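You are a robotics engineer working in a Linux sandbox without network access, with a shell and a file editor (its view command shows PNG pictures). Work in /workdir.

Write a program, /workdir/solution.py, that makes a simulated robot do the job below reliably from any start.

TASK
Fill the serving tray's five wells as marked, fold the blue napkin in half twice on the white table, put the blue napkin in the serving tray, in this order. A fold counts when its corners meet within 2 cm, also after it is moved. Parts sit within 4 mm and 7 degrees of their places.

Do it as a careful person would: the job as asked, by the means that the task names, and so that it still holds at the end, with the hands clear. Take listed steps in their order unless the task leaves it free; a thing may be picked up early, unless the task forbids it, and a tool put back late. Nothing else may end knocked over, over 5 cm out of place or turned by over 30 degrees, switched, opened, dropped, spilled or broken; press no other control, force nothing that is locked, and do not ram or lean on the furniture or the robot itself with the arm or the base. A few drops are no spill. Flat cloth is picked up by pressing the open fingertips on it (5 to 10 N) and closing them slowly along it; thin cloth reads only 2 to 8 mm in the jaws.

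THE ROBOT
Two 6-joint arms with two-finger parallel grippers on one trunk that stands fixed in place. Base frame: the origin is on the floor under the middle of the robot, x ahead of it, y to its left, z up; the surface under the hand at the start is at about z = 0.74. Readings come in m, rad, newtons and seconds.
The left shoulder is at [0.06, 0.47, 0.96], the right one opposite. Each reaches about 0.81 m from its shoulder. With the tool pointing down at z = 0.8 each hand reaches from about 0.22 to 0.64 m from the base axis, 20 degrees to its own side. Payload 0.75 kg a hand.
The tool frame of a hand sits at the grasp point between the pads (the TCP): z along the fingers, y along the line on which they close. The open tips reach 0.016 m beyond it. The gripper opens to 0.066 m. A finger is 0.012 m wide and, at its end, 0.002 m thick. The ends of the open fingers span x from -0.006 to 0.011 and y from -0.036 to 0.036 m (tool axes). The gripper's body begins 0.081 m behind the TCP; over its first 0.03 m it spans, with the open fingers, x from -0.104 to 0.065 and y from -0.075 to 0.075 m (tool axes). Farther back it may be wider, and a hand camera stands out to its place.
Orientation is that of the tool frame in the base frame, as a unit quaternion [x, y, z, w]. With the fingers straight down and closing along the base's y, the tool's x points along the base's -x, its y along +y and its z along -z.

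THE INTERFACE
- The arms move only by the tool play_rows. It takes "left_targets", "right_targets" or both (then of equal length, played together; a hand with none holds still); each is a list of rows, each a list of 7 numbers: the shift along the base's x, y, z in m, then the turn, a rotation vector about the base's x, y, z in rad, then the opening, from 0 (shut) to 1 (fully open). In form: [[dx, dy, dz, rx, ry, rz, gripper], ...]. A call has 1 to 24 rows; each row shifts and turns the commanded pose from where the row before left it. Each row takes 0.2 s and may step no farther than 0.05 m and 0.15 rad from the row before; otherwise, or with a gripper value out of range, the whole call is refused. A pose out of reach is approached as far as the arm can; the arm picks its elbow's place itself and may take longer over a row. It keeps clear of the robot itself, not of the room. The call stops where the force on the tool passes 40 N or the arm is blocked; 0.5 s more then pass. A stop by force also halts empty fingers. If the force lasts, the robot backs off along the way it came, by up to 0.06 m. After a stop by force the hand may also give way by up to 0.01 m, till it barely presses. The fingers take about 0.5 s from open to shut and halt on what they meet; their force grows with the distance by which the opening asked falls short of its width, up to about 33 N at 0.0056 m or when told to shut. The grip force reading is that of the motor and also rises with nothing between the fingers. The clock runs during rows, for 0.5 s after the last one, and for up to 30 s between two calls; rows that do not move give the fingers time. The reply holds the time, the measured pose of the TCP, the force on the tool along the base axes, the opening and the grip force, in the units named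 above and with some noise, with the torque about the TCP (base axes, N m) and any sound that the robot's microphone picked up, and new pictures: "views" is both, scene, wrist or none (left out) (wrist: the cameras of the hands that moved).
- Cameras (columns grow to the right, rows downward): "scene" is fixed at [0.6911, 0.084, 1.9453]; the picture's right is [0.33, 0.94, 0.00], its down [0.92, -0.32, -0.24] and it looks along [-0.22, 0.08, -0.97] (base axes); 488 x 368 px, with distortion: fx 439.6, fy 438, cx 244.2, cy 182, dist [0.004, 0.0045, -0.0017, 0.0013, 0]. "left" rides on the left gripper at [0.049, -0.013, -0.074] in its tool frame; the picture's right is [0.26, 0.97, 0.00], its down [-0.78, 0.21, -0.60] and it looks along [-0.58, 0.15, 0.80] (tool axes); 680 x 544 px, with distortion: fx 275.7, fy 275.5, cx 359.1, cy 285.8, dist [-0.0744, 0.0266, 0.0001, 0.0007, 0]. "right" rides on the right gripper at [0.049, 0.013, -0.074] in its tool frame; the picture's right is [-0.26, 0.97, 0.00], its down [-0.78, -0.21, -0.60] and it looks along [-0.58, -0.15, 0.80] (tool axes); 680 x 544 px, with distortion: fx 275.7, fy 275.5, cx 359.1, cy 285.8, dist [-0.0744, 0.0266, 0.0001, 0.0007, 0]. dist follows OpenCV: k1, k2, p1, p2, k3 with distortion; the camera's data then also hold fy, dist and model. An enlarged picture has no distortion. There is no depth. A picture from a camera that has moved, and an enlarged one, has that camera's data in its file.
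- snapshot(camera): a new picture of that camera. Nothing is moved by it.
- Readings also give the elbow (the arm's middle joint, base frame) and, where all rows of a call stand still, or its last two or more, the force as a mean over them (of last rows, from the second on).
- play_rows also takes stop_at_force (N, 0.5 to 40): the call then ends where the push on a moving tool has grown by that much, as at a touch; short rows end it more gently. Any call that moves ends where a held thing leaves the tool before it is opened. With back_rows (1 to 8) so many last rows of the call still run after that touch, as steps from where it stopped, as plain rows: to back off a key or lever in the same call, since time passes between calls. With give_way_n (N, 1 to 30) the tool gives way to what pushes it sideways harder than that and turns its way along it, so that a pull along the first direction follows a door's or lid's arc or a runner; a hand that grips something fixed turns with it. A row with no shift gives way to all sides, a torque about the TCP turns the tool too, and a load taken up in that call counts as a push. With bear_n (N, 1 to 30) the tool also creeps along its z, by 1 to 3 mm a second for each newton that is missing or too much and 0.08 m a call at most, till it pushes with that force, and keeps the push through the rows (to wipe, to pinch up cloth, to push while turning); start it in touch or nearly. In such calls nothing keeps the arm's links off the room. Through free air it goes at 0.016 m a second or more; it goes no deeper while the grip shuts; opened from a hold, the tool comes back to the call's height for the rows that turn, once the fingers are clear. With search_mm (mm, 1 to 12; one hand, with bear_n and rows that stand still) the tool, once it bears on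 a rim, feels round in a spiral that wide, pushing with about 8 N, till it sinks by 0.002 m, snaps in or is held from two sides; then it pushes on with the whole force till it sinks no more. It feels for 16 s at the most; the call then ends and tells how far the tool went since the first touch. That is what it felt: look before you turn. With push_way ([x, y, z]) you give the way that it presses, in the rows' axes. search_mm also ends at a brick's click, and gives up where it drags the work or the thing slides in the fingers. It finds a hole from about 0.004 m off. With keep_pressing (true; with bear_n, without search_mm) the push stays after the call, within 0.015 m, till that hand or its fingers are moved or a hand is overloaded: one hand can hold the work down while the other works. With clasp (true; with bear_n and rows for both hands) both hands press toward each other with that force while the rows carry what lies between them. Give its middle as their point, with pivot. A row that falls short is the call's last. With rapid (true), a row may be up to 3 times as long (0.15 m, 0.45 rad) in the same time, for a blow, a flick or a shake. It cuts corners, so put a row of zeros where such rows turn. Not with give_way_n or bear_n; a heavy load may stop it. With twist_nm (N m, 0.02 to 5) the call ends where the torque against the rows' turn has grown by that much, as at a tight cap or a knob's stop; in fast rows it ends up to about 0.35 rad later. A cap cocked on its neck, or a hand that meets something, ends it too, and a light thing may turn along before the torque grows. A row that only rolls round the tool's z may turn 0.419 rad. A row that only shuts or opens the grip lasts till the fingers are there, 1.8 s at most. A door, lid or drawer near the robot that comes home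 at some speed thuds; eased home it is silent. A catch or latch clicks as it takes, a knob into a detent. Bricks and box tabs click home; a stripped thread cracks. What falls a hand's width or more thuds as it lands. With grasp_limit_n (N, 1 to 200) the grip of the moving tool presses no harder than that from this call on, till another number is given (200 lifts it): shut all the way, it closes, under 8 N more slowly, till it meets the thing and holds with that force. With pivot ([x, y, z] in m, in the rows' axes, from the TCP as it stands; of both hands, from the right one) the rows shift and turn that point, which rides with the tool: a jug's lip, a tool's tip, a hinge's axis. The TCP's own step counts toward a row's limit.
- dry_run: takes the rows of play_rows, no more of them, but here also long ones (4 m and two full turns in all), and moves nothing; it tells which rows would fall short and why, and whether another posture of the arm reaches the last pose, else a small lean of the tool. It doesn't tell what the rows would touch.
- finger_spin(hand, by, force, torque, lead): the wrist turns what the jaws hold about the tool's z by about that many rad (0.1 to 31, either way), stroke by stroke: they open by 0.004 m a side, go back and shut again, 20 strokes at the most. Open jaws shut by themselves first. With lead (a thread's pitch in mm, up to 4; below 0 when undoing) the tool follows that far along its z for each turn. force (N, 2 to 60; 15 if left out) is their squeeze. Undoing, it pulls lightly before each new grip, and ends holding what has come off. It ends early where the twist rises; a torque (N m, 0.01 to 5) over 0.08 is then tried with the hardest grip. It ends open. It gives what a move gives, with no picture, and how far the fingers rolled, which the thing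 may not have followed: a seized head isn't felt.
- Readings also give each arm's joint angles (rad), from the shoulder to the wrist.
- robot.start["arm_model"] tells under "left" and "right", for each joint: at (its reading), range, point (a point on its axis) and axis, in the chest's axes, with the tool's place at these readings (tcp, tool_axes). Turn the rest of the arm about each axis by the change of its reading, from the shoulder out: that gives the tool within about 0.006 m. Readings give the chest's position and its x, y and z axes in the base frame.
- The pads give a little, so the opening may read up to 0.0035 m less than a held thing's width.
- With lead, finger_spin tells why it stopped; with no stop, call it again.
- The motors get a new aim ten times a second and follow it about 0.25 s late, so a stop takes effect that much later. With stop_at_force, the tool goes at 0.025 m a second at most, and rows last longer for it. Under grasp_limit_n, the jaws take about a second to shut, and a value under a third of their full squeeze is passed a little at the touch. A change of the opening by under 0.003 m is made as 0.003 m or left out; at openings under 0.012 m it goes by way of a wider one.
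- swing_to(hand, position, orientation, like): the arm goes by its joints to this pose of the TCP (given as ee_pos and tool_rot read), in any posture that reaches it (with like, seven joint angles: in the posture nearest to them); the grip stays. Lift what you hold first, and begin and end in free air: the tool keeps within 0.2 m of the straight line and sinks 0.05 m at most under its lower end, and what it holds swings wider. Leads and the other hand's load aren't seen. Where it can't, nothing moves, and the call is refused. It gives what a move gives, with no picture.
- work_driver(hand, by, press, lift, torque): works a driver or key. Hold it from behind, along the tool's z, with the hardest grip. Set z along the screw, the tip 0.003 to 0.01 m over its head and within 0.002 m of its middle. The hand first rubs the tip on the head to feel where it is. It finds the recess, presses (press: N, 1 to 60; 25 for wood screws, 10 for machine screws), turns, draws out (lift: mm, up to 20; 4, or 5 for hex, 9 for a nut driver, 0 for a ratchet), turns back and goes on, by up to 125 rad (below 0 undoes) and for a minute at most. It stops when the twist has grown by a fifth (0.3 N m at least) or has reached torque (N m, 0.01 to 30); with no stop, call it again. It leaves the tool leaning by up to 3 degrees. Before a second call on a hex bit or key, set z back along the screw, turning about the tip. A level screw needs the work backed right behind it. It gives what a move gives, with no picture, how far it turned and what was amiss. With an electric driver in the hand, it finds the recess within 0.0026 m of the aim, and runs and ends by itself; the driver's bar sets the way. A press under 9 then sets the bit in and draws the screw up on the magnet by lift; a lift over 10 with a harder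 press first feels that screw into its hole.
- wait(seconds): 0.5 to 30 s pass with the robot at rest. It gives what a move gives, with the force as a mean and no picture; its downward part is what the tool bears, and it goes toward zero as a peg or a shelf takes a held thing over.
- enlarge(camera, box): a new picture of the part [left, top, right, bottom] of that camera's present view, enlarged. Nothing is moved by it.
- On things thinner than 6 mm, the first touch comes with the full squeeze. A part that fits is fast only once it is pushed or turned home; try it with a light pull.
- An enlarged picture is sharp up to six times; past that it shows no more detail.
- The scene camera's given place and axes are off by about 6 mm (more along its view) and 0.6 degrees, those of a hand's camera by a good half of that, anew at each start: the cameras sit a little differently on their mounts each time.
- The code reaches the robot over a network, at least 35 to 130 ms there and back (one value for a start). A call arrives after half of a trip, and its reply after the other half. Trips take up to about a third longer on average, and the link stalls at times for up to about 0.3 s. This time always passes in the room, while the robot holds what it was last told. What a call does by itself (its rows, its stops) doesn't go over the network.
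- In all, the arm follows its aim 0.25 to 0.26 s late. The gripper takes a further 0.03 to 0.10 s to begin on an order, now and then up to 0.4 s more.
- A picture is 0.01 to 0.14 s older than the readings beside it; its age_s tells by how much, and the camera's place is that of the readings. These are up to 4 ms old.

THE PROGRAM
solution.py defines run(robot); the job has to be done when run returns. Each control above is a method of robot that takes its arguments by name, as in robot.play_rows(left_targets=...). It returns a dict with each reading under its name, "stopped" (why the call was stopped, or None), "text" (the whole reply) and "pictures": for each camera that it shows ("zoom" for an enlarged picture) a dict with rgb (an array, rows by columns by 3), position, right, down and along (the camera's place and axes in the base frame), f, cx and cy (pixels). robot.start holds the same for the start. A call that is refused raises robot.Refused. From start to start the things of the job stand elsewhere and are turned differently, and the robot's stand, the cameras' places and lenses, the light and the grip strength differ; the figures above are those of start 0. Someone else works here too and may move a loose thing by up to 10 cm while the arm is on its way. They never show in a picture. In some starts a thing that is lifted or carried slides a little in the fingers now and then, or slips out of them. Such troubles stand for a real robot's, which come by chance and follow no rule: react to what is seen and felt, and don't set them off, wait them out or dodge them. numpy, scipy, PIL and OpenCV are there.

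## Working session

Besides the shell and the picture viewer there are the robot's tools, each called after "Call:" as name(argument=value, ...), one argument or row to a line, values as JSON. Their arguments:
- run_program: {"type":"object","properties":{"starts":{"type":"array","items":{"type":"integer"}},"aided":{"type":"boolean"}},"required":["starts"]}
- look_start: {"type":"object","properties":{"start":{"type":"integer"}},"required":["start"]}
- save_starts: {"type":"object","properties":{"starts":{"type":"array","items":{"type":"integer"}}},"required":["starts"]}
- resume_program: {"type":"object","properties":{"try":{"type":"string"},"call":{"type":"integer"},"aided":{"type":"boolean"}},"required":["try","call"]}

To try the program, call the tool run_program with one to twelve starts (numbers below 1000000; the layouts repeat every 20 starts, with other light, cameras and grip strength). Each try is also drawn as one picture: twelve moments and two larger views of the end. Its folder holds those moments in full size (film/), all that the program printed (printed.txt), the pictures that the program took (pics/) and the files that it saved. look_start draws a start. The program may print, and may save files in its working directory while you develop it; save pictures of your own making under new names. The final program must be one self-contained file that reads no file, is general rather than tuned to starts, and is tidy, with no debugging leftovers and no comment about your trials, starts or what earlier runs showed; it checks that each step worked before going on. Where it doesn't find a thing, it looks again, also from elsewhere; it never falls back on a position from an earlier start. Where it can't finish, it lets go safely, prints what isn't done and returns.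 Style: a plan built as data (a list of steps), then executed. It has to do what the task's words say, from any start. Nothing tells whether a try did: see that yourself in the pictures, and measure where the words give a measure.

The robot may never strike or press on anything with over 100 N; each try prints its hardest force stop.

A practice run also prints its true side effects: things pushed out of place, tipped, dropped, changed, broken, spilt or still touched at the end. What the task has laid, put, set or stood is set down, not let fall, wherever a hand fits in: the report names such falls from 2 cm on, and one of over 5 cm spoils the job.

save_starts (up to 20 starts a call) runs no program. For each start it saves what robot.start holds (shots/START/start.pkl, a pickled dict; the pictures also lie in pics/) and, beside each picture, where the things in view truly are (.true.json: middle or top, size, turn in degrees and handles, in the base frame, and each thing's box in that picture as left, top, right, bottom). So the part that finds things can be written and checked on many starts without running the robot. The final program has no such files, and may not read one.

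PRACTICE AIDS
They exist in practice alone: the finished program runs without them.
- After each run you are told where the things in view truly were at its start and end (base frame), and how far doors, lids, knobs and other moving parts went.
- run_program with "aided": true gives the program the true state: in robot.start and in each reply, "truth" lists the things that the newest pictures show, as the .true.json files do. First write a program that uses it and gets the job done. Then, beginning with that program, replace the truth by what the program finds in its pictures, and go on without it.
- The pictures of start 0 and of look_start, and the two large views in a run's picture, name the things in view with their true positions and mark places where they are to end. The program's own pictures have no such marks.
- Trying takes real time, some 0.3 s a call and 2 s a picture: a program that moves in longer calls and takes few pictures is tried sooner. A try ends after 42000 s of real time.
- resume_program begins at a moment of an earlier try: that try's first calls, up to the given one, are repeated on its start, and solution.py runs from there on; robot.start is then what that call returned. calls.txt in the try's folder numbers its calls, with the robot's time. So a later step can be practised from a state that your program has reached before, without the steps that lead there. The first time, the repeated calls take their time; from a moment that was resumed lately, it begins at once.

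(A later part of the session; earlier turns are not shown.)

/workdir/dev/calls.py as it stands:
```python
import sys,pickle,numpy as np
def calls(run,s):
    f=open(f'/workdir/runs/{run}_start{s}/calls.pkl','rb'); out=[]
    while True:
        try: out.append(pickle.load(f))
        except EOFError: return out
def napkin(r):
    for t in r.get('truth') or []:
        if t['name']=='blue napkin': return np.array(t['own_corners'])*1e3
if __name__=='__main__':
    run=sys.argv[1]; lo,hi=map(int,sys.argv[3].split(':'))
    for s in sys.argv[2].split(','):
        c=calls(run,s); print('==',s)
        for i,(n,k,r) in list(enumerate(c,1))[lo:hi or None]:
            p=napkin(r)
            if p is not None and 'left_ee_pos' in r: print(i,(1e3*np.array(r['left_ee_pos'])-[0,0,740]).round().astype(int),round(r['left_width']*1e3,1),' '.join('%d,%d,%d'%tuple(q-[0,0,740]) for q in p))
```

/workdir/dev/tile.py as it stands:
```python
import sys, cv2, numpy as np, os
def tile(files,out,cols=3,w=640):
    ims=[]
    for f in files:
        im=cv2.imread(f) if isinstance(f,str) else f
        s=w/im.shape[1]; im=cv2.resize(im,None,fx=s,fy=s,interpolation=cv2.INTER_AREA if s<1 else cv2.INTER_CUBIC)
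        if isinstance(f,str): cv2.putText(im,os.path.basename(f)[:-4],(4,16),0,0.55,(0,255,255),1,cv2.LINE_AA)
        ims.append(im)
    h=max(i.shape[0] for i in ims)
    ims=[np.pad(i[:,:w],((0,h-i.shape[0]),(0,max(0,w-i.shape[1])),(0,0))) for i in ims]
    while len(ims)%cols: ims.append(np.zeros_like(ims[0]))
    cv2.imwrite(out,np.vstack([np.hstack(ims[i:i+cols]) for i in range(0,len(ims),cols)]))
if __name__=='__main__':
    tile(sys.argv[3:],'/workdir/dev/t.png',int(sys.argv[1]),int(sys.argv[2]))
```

View /workdir/dev/t.png

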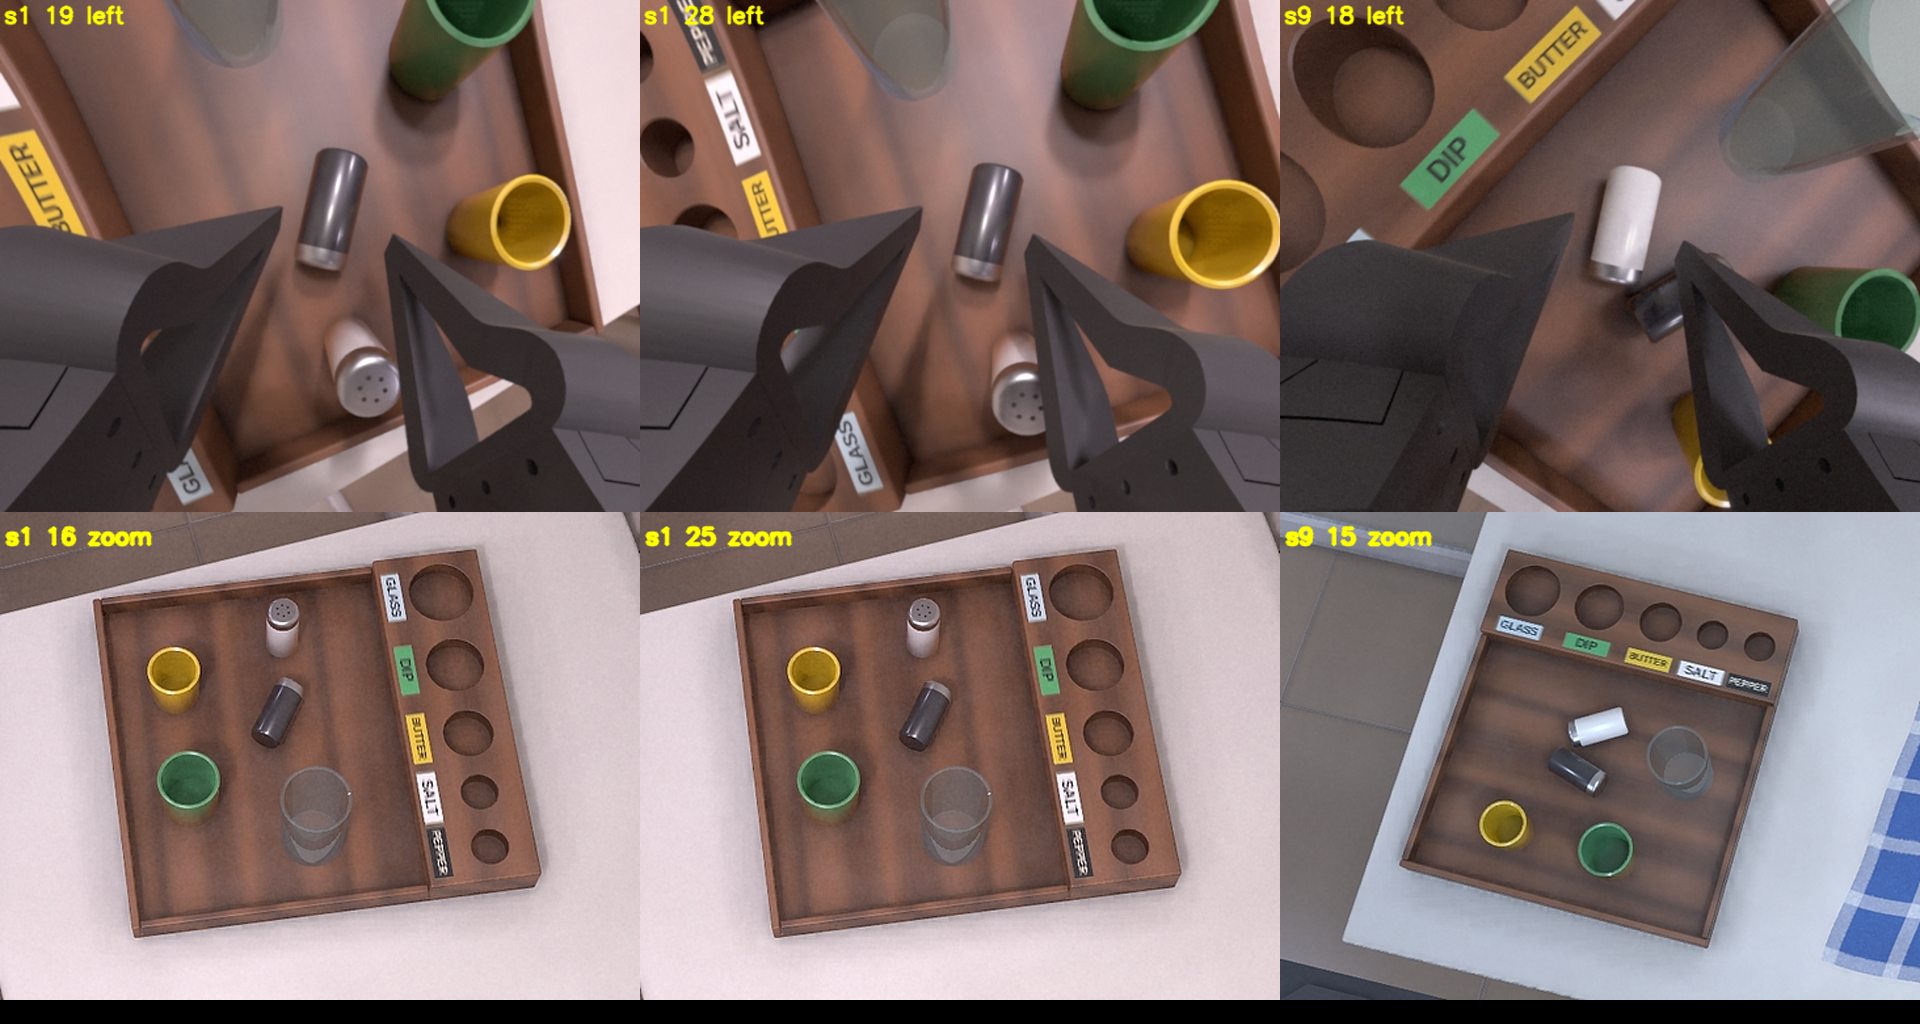

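```bash
cd /workdir && for s in 3 4 7 11; do echo "== $s"; grep -E "^\[|spotted|KNOCK" runs/049_start$s/log.txt | awk '/^\[/{c=$1} /LIES|KNOCK/{print c,$0}' | cut -c1-110 | sed -n '1,9p'; done;  python3 dev/pic2.py 4 480 049:3:zoom:15,55,-1 049:4:zoom:30,-1 049:7:zoom:15,-1 049:11:zoom:15,-1 049:0:zoom:-1 049:10:zoom:-1 049:14:zoom:15
```

```text
== 3
[1]     spotted juice glass 0.52 [446.6 272.1 774. ] LIES
[13]     spotted salt shaker 0.87 [561.3 466.1 759. ] LIES
[13]     spotted juice glass 0.52 [446.4 272.3 774. ] LIES
[17] KNOCKED salt shaker 17 ([0.563, 0.451, 0.76], 90) ([556, 440, 759], True)
[26]     spotted salt shaker 0.88 [569.5 382.6 759. ] LIES
[26]     spotted juice glass 0.52 [446.4 272.  774. ] LIES
[40]     spotted salt shaker 0.84 [491.9 429.5 759. ] LIES
[40]     spotted juice glass 0.51 [446.2 271.9 774. ] LIES
[55]     spotted juice glass 0.51 [446.2 271.9 774. ] LIES
== 4
[1]     spotted juice glass 0.5 [300.3 588.5 768. ] LIES
[14]     spotted pepper shaker 0.65 [472.5 422.4 759. ] LIES
[14]     spotted juice glass 0.52 [346.1 306.4 774. ] LIES
[18] KNOCKED pepper shaker 18 ([0.463, 0.387, 0.76], 90) ([468, 396, 759], True)
[28]     spotted juice glass 0.5 [300.2 588.4 768. ] LIES
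[39]     spotted juice glass 0.5 [300.1 588.3 768. ] LIES
[50]     spotted juice glass 0.5 [300.3 588.5 768. ] LIES
[61]     spotted juice glass 0.5 [300.3 588.3 768. ] LIES
[72]     spotted juice glass 0.49 [300.2 588.4 768. ] LIES
== 7
[16]     spotted dip pot 0.84 [364.8 486.7 771. ] LIES
[16]     spotted salt shaker 0.48 [541.8 562.8 753. ] LIES
[20] KNOCKED pepper shaker 20 ([0.374, 0.486, 0.762], 90) ([515, 564, 753], True)
[30]     spotted salt shaker 0.48 [561.6 562.  753. ] LIES
[41]     spotted salt shaker 0.48 [541.6 562.6 753. ] LIES
[52]     spotted salt shaker 0.48 [530.4 562.9 753. ] LIES
[63]     spotted salt shaker 0.48 [558.6 562.3 753. ] LIES
[74]     spotted salt shaker 0.48 [544.7 562.3 753. ] LIES
[85]     spotted salt shaker 0.48 [540.  562.4 753. ] LIES
== 11
[1]     spotted salt shaker 0.53 [457.1 505.  785. ] LIES
[14]     spotted salt shaker 0.54 [457.1 505.6 785. ] LIES
[14]     spotted juice glass 0.56 [443.3 287.2 789. ] LIES
[18] KNOCKED juice glass 18 ([0.503, 0.487, 0.779], 76) ([403, 288, 787], True)
[23]     spotted salt shaker 0.54 [457.2 505.4 785. ] LIES
[23]     spotted juice glass 0.56 [443.3 286.8 789. ] LIES
[32]     spotted salt shaker 0.54 [457.1 505.3 785. ] LIES
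[32]     spotted juice glass 0.56 [443.4 287.  789. ] LIES
[41]     spotted salt shaker 0.55 [457.3 505.5 785. ] LIES
```

View /workdir/dev/t.png

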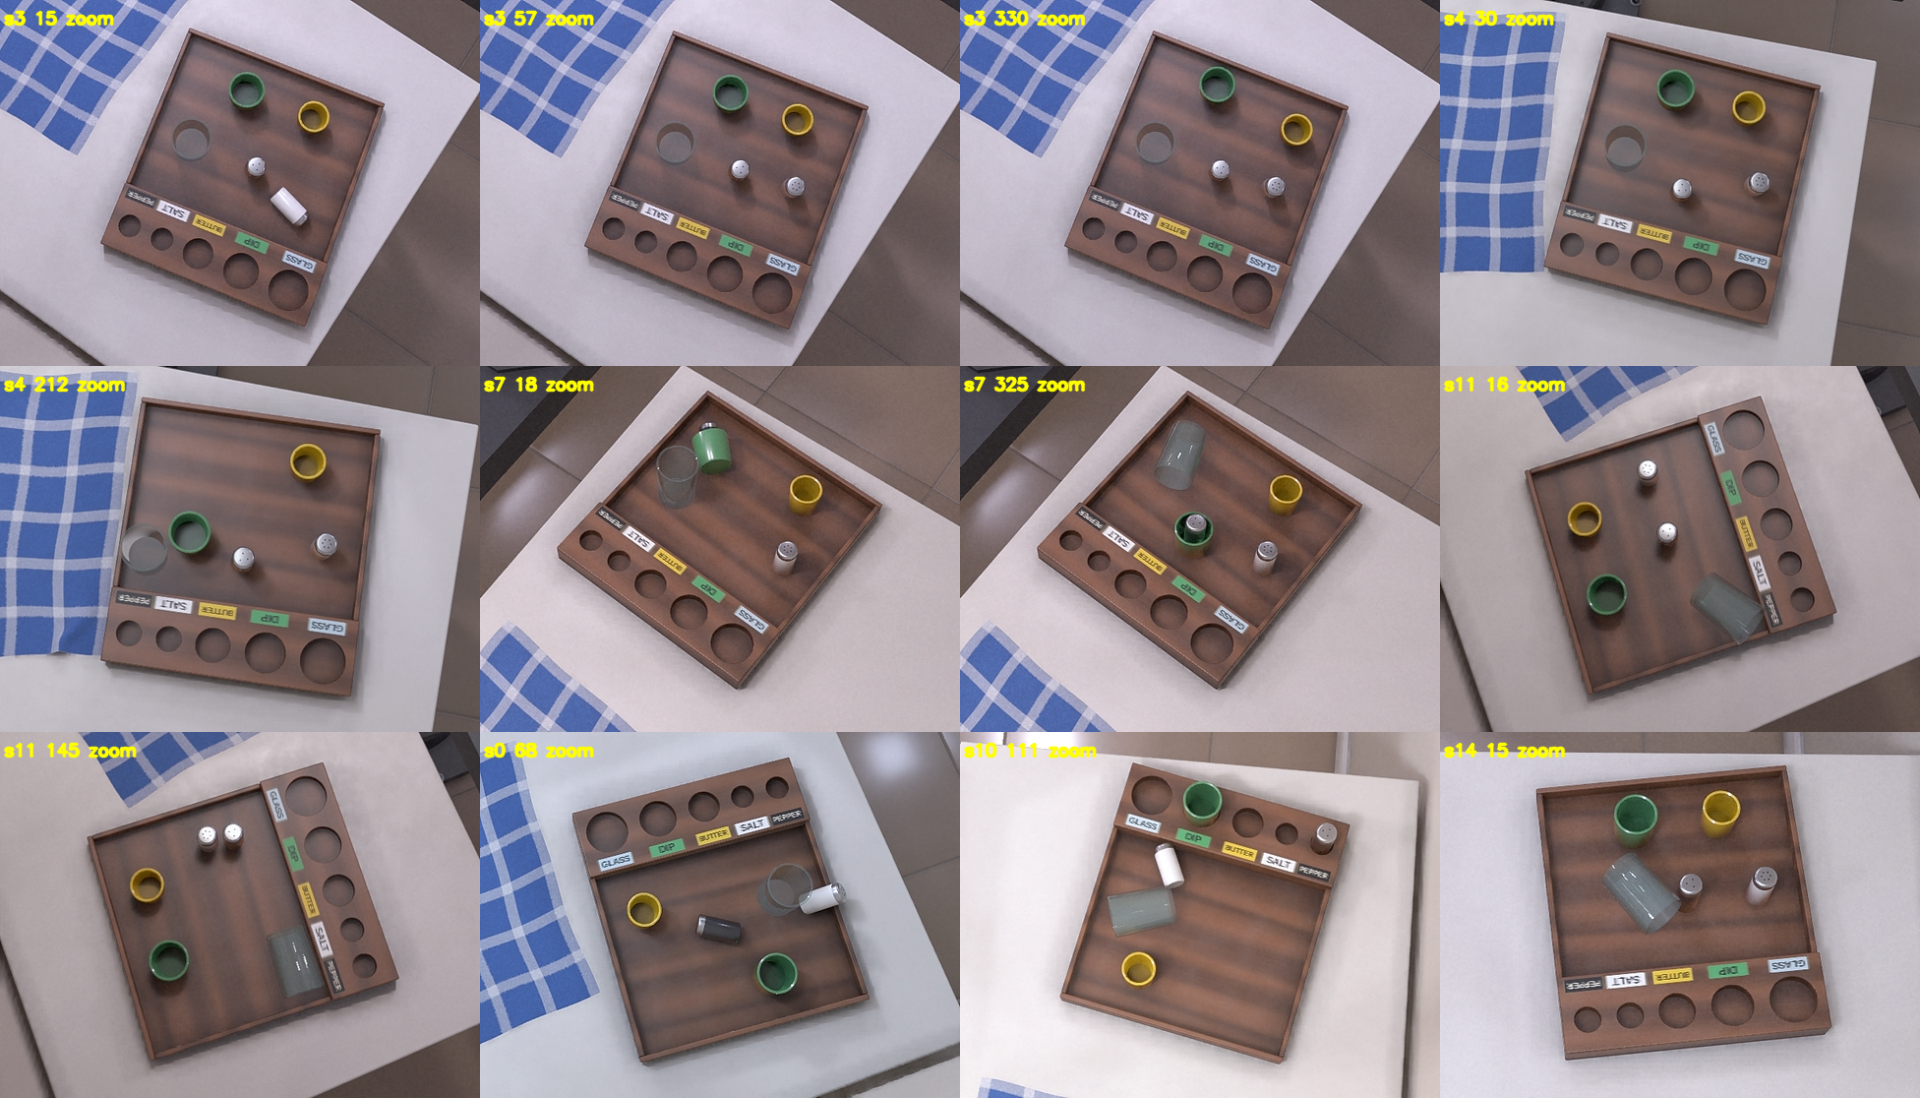

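```bash
cd /workdir && wc -l src/*.py && cat src/d_tray_see.py
```

```text
   252 src/a_geom.py
   428 src/b_arm.py
   165 src/c_cloth_see.py
   268 src/d_tray_see.py
   427 src/e_fill.py
   407 src/f_fold.py
   113 src/g_carry.py
   111 src/z_dev.py
  2171 total


# ---------------------------------------------------------------- seeing the tray and its parts

# The tray's frame lies on the table under its middle, with x along the row of wells and y toward that row.
TRAY_HALF = np.array([0.1495, 0.165])
BLOCK_Y, BLOCK_TOP, RIM_TOP, FLOOR_TOP, WELL_FLOOR = 0.075, 0.032, 0.0242, 0.006, 0.018
WELL_Y, LABEL_Y, LABEL_HALF = 0.1283, 0.087, np.array([0.02235, 0.00776])
BAY_MIDDLE, BAY_HALF = np.array([0.0, -0.0415, FLOOR_TOP]), np.array([0.141, 0.115])
TRAY_BOXES = np.array([[[-0.15, 0.073, 0], [0.15, 0.165, BLOCK_TOP]], [[-0.15, -0.165, 0], [0.15, -0.156, RIM_TOP]],
                       [[-0.15, -0.165, 0], [-0.141, 0.075, RIM_TOP]], [[0.141, -0.165, 0], [0.15, 0.075, RIM_TOP]],
                       [[-0.15, -0.165, 0], [0.15, 0.165, FLOOR_TOP]]])
WELL_LOOK, SIDE_LOOK = (0.45, 0.5, 0.5, 0.0), (0.5, 0.75, 0.9, 0.5)
CORNER_SIGNS = np.array([[-1, -1], [1, -1], [1, 1], [-1, 1]])

# A part's top is a bright ring as wide as its wall, or a cap with holes; hue is log(red / green) and log(blue / green)
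# there. It is held depth below its top. Its well lies behind the label with its name, which has the given look.
Part = namedtuple("Part", "name radius foot height wall holes hue contrast depth well_x well_radius label")
GLASS = Part("juice glass", 0.028, 0.0245, 0.080, 0.0024, 0, (0.05, 0.0), 0.1, 0.009, -0.11246, 0.02733, (-0.46, -0.77, -0.91, 0.4))
DIP = Part("dip pot", 0.025, 0.0215, 0.046, 0.003, 0, (-0.4, -0.3), 0.3, 0.003, -0.04316, 0.02436, (0.09, -0.54, -0.36, 0.25))
BUTTER = Part("butter pot", 0.0215, 0.018, 0.042, 0.003, 0, (0.15, -0.9), 0.3, 0.003, 0.02012, 0.02084, (-0.64, -0.76, -0.15, 0.35))
SALT = Part("salt shaker", 0.013, 0.013, 0.0535, 0.0, 6, (0.03, 0.0), 0.4, 0.011, 0.07341, 0.01531, (-0.69, -0.91, -1.03, 0.45))
PEPPER = Part("pepper shaker", 0.013, 0.013, 0.0535, 0.0, 3, (0.03, 0.0), 0.4, 0.011, 0.12135, 0.01518, (0.6, 0.43, 0.3, 0.0))
PARTS = (BUTTER, DIP, SALT, PEPPER, GLASS)
HOLE_RING, CAP_RISE = 0.0055, 0.0012
LEAST_MATCH, SURE_MATCH, WHITE_SHARE = 0.3, 0.55, 0.8


def ring(count):
    angles = np.arange(count) * 2 * np.pi / count
    return np.stack([np.cos(angles), np.sin(angles), 0 * angles], 1)


def standing(part, ground, yaw, slant=0.0):
    """The frame of the part's top when it stands at this point, slanting toward yaw."""
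    axes = turn(UP * yaw) @ turn(Y * slant)
    return pose(ground + UP * part.foot * np.sin(slant) + axes[:, 2] * part.height, axes)


def lying(part, ground, yaw):
    """The frame of the part's top when it lies on its side over this point, with its top toward yaw."""
    axes = turn(UP * yaw) @ turn(Y * np.arctan2(part.height, part.radius - part.foot))
    return pose(ground + UP * (part.radius + part.foot) / 2 + axes[:, 2] * part.height / 2, axes)


def lies(top):
    return top[2, 2] < 0.5


def tray_edges(eye):
    """The tray's edges as seen from this point, all in the tray's frame."""
    edges = Edges()
    for part in PARTS:
        edges += Edges.circle([part.well_x, WELL_Y, BLOCK_TOP], part.well_radius, WELL_LOOK, 24)
        corners = np.c_[[part.well_x, LABEL_Y] + CORNER_SIGNS * LABEL_HALF, [BLOCK_TOP] * 4]
        for index, count in enumerate((11, 4, 11, 4)):
            edges += Edges.line(corners[index], corners[(index + 1) % 4], part.label, count)
    x, y = TRAY_HALF
    corners = np.array([[-x, -y], [x, -y], [x, BLOCK_Y], [x, y], [-x, y], [-x, BLOCK_Y]])
    for start, end in zip(corners, np.roll(corners, -1, 0)):
        facing = np.cross([*(end - start), 0], UP)[:2] @ (eye[:2] - start) > 0
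        height = 0 if facing else BLOCK_TOP if min(start[1], end[1]) >= BLOCK_Y else RIM_TOP
        edges += Edges.line([*start, height], [*end, height], SIDE_LOOK, int(np.linalg.norm(end - start) / 0.008))
    return edges


def spot_tray(view):
    """The tray's frame, roughly: where its brown shape and its two coloured labels match the picture best."""
    plan = Map(view, (0.0, -0.6), (1.1, 0.85), TABLE_Z + RIM_TOP, 0.005)
    red, green, blue = np.moveaxis(np.log(plan.shade + 0.03), -1, 0)
    brown = np.clip((red - blue - 0.15) / 0.15, 0, 1) * (green < -0.6) * (red > green)
    layers = np.dstack([brown, blue > -0.4, green - red > 0.25, (green - blue > 0.5) & (green > -0.8)]).astype(np.float32)
    offsets = np.arange(-48, 49) * plan.cell
    options = []
    for yaw in np.radians(np.arange(0, 360, 4)):
        local = (grid(offsets, offsets, [0]) @ turn(UP * yaw)).reshape(len(offsets), len(offsets), 3)[..., :2]
        beyond = (abs(local) - TRAY_HALF).max(-1)
        labels = [(abs(local - [part.well_x, LABEL_Y]) < LABEL_HALF + 0.002).all(-1) for part in (DIP, BUTTER)]
        shapes = [beyond < 0, (beyond > 0) & (beyond < 0.02), *labels]
        template = np.dstack([shape * weight / shape.sum() for shape, weight in zip(shapes, (3, 1, 0.6, 0.6))])
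        _, score, _, cell = cv2.minMaxLoc(cv2.matchTemplate(layers, template.astype(np.float32), cv2.TM_CCORR))
        options.append((score, yaw, plan.place(np.add(cell, 48))[0]))
    _, yaw, middle = max(options, key=lambda option: option[0])
    return flat(middle, yaw)


def fit_tray(view, frame):
    """The tray's frame from a rough one, and how far the scene camera has to be moved for its size to be right.

    None if the tray is not there.
    """
    camera = inverse(frame) @ view.camera
    edges, shifts = tray_edges(camera[:3, 3]), np.arange(-0.018, 0.0181, 0.003)
    rough = best_camera(view, edges, camera, np.zeros(3), grid(shifts, shifts, [0], [0], [0], 4 * shifts), 3)
    steps = np.c_[np.eye(6)[:, [0, 1, 5]] * [0.01, 0.01, 0.05], np.r_[0.015 * unit(rough[:3, 3]), 0, 0, 0]]
    fit = Fit(view, lambda x: edges, lambda x: nudged(rough, steps @ x, np.zeros(3)), np.zeros(4), (5, 3, 3))
    note("tray fit", fit.count, round(fit.share, 2), 1e3 * steps @ fit.x)
    if fit.share < 0.45:
        return None
    frame = view.camera @ inverse(nudged(rough, steps[:, :3] @ fit.x[:3], np.zeros(3)))
    return frame, frame[:3, :3] @ steps[:3, 3] * fit.x[3]


def circle_colours(view, frame, steps, radii, count):
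    """The log colours on circles round the frame's origin after each of the steps, and where the second is in view."""
    circles = (np.reshape(radii, (-1, 1, 1)) * ring(count)).reshape(-1, 3) @ frame[:3, :3].T
    points = frame[:3, 3] + steps[:, None, :3] + circles + np.cross(steps[:, None, 3:], circles)
    pixels = view.project(points).reshape(len(steps), len(radii), count, 2)
    return np.log(view.colour(pixels) + 8), view.sees(pixels[:, 1])


def top_match(view, part, frame, steps, width):
    """How well the picture shows the part's top after each of these steps from the frame at its middle; 1 is best.

    The top is lighter than what lies beside it, unless that is white.
    """
    radii = part.radius + np.array([-width, width, width - part.wall, -width - part.wall][:4 if part.wall else 2])
    colours, seen = circle_colours(view, frame, steps, radii, 36)
    hues = colours[:, 0, :, ::2] - colours[:, 0, :, 1:2]
    light = colours[..., 1:].mean(-1) if part.hue[1] > -0.1 else colours[..., 1]
    rises = (light[:, ::2] - light[:, 1::2]) * np.where(colours[:, 1::2].min(-1) > np.log(WHITE_SHARE * view.white), -1, 1)
    rise = np.maximum(np.tanh(rises / part.contrast), -0.4).mean(1)
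    return (rise * np.exp(-((hues - part.hue) ** 2).sum(-1) / 0.3) * seen).sum(1) / np.maximum(seen.sum(1), 22)


def outline(view, part, frame, count=48):
    """Points round the part as the camera sees it with its top at the frame, and the directions that lead out of it."""
    rims = apply(frame, np.r_[part.radius * ring(32), part.foot * ring(32) - UP * part.height])
    hull = rims[cv2.convexHull(view.project(rims).astype(np.float32), returnPoints=False)[:, 0]]
    hull = np.r_[hull, hull[:1]]
    ways = np.r_[0, np.cumsum(np.linalg.norm(np.diff(view.project(hull), axis=0), axis=1))]
    points = np.stack([np.interp(np.arange(count) * ways[-1] / count, ways, values) for values in hull.T], 1)
    return points, unit(np.cross(np.roll(points, -1, 0) - np.roll(points, 1, 0), points - view.camera[:3, 3]))


def stepped(points, frame, steps):
    """The points after each of these small steps of the frame."""
    return points + steps[:, None, :3] + np.cross(steps[:, None, 3:], points - frame[:3, 3])


def outline_colours(view, part, frame, steps, width):
    """The log colours just inside and just outside the part's outline after each of the steps, and which are in view."""
    points, outward = outline(view, part, frame)
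    pixels = [view.project(stepped(points, frame, steps) + side * width * outward) for side in (-1, 1)]
    return *(np.log(view.colour(each) + 8) for each in pixels), view.sees(pixels[1])


def outline_match(view, part, frame, steps, width):
    """How well the picture shows the part's outline after each of the steps, against any background."""
    inner, outer, seen = outline_colours(view, part, frame, steps, 0.7 * width)
    return (np.tanh(np.linalg.norm(inner - outer, axis=-1) / 0.5) * seen).sum(1) / np.maximum(seen.sum(1), 24)


def close_match(view, part, frame, steps, width):
    """The same from near by: by both edges of a rim, by the holes in a cap, or by the outline if the cap is edge-on."""
    if part.wall:
        radii = part.radius + 0.45 * np.array([width, -width] * 2) - [0, 0, part.wall, part.wall]
        colours, _ = circle_colours(view, frame, steps, radii, 48)
        return np.tanh(np.linalg.norm(colours[:, ::2] - colours[:, 1::2], axis=-1) / (2 * part.contrast)).mean((1, 2))
    if unit(view.camera[:3, 3] - frame[:3, 3]) @ frame[:3, 2] < 0.5:
        return outline_match(view, part, frame, steps, width)
    colours, _ = circle_colours(view, frame @ pose(UP * CAP_RISE), steps, HOLE_RING + np.array([0, -0.002, 0.002]), 48)
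    light = colours.mean(-1)
    dark = np.tanh((light[:, 1:].min(1) - light[:, 0]) / 0.5)
    dark -= np.maximum(np.roll(dark, 3, 1), np.roll(dark, -3, 1)).clip(0)
    return dark.clip(0).reshape(len(steps), part.holes, -1).mean(1).max(1)


def hue_match(view, part, colours):
    """Near 1 for those of the log colours that have the hue of the part's side."""
    colours = colours - np.log(view.whites + 8)
    return np.exp(-((colours[..., ::2] - colours[..., 1:2] - part.hue) ** 2).sum(-1) / (0.1 + 0.3 * np.dot(part.hue, part.hue)))


def side_match(view, part, frame, steps, width):
    """How well the picture shows the lying part after each of the steps: by its hue, its outline and a shaker's cap."""
    inner, outer, _ = outline_colours(view, part, frame, steps, width + 0.002)
    change = inner - outer - 0.85 * (inner - outer).mean(-1, keepdims=True)
    depths = np.r_[0.002, 0.0045, np.linspace(0.3, 0.85, 4) * part.height]
    points = apply(frame, grid([0], np.linspace(-0.7, 0.7, 5) * part.foot, -depths))
    colours = np.log(view.colour(view.project(stepped(points, frame, steps))) + 8).reshape(len(steps), 5, -1, 3)
    score = np.sqrt(hue_match(view, part, colours).mean((1, 2)))
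    score *= (np.tanh(np.linalg.norm(change, axis=-1) / 0.2) * np.sqrt(hue_match(view, part, inner))).mean(1)
    if part.holes:
        light, sign = np.quantile(colours[..., 1], 0.3, axis=1) - np.log(view.white), 1 if part == SALT else -1
        cap, side = light[:, :2].mean(1), light[:, 2:].mean(1)
        score *= (0.8 + 0.2 * np.tanh(sign * (side - cap) / 0.3)) * (0.5 + 0.5 * np.tanh(sign * (side + 0.65) / 0.25))
    return score


def refine_top(view, part, frame, ways, reach, match=top_match):
    """The frame of the part's top, sought up to reach along each of the ways (steps of length 1), and its match."""
    for spacing, width in ((0.0015 if match is top_match else 0.001, 0.0014), (0.0004, 0.001), (0.00015, 0.0008)):
        offsets = spacing * np.arange(-round(reach / spacing), round(reach / spacing) + 1)
        steps = grid(*[offsets] * len(ways)) @ ways
        scores = match(view, part, frame, steps, width)
        frame, reach = nudged(frame, steps[scores.argmax()]), spacing
    return frame, scores.max()


def side_light(views, part, top):
    """How light the part's side is, from the pictures that show it."""
    lights, weights = [], []
    for view in views:
        eye = view.camera[:3, 3] - top[:3, 3]
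        pixels = view.project(top[:3, 3] + part.radius * level(heading(eye)) - np.outer(np.linspace(0.02, 0.04, 6), UP))
        lights.append(view.colour(pixels)[:, 2].mean() / view.white)
        weights.append(view.sees(pixels).all() * np.clip(np.linalg.norm(eye[:2]) - part.radius, 0, 0.4 * eye[2]) / eye[2])
    return np.average(lights, weights=np.square(weights) + 1e-9)


def ground_height(points):
    """How high a part stands at these places in the tray's frame: on the table, in the bay, on the block or in a well."""
    on_tray = (abs(points[:, :2]) < TRAY_HALF).all(1)
    in_well = np.min([np.hypot(points[:, 0] - part.well_x, points[:, 1] - WELL_Y) for part in PARTS], 0) < 0.012
    return np.select([in_well, on_tray & (points[:, 1] > BLOCK_Y), on_tray], [WELL_FLOOR + 0.003, BLOCK_TOP, FLOOR_TOP], 0.0)


def spot_standing(view, part, places):
    """The frame of the part's top where it seems most to stand at one of the places, and its match."""
    frame, steps = pose(UP * part.height), np.c_[places, 0 * places]
    scores = np.concatenate([top_match(view, part, frame, chunk, 0.0015) for chunk in np.array_split(steps, 20)])
    return refine_top(view, part, nudged(frame, steps[scores.argmax()]), np.eye(6)[:2], 0.003)


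def spot_lying(view, part, places):
    """The same for a part that lies on its side."""
    colours = np.log(view.colour(view.project(places + UP * part.radius), 3) + 8)
    places = places[hue_match(view, part, colours) > 0.4]
    guesses, middle = [], view.on_plane(view.size / 2, TABLE_Z)[0]
    for yaw in np.radians(np.arange(0, 360, 15)) if len(places) else ():
        frame, steps = lying(part, middle, yaw), np.c_[places - middle, 0 * places]
        scores = np.concatenate([side_match(view, part, frame, chunk, 0.002) for chunk in np.array_split(steps, len(steps) // 500 + 1)])
        guesses.append((scores.max(), places[scores.argmax()], yaw))
    best = sorted(guesses, key=lambda guess: -guess[0])[:2]
    ways = np.eye(6)[[0, 1, 5]] * [1, 1, 1, 30, 30, 30]
    options = [refine_top(view, part, lying(part, place, yaw + end), ways, 0.005, side_match) for _, place, yaw in best for end in (0, np.pi)]
    note("lying", part.name, [(round(m, 2), round(np.degrees(heading(t[:3, 2])))) for t, m in options])
    return max(options, key=lambda option: option[1], default=(None, 0.0))


def spot_parts(view, parts, tray, reach, taken):
    """The frames of these parts' tops within reach of the tray's bay, apart from the places that are taken.

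    A part is taken to lie on its side only where that fits better than all that could be it standing.
    """
    found = {}

    def free(part, spacing):
        offsets = np.arange(-reach, reach, spacing)
        places = grid(offsets, offsets, [0]) + BAY_MIDDLE * [1, 1, 0]
        places = apply(tray, places + np.outer(ground_height(places), UP))
        for other, top in {**taken, **found}.items():
            places = places[np.linalg.norm((places - top[:3, 3])[:, :2], axis=1) > 0.9 * (part.radius + other.radius)]
        return places

    for part in parts:
        (top, match), sought = spot_standing(view, part, free(part, 0.002)), part
        if match < SURE_MATCH:
            kinds = [each for each in (SALT, PEPPER) if each not in taken] if part.holes else [part]
            options = [(*spot_lying(view, kind, free(kind, 0.004)), kind) for kind in kinds]
            top, match, sought = max([(top, match, part), *options], key=lambda option: option[1])
        note("spotted", sought.name, round(match, 2), 1e3 * top[:3, 3], "LIES" * int(lies(top)))
        if match > LEAST_MATCH:
            if sought in found:
                found[part] = found[sought]
            found[sought] = top
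    return found
```

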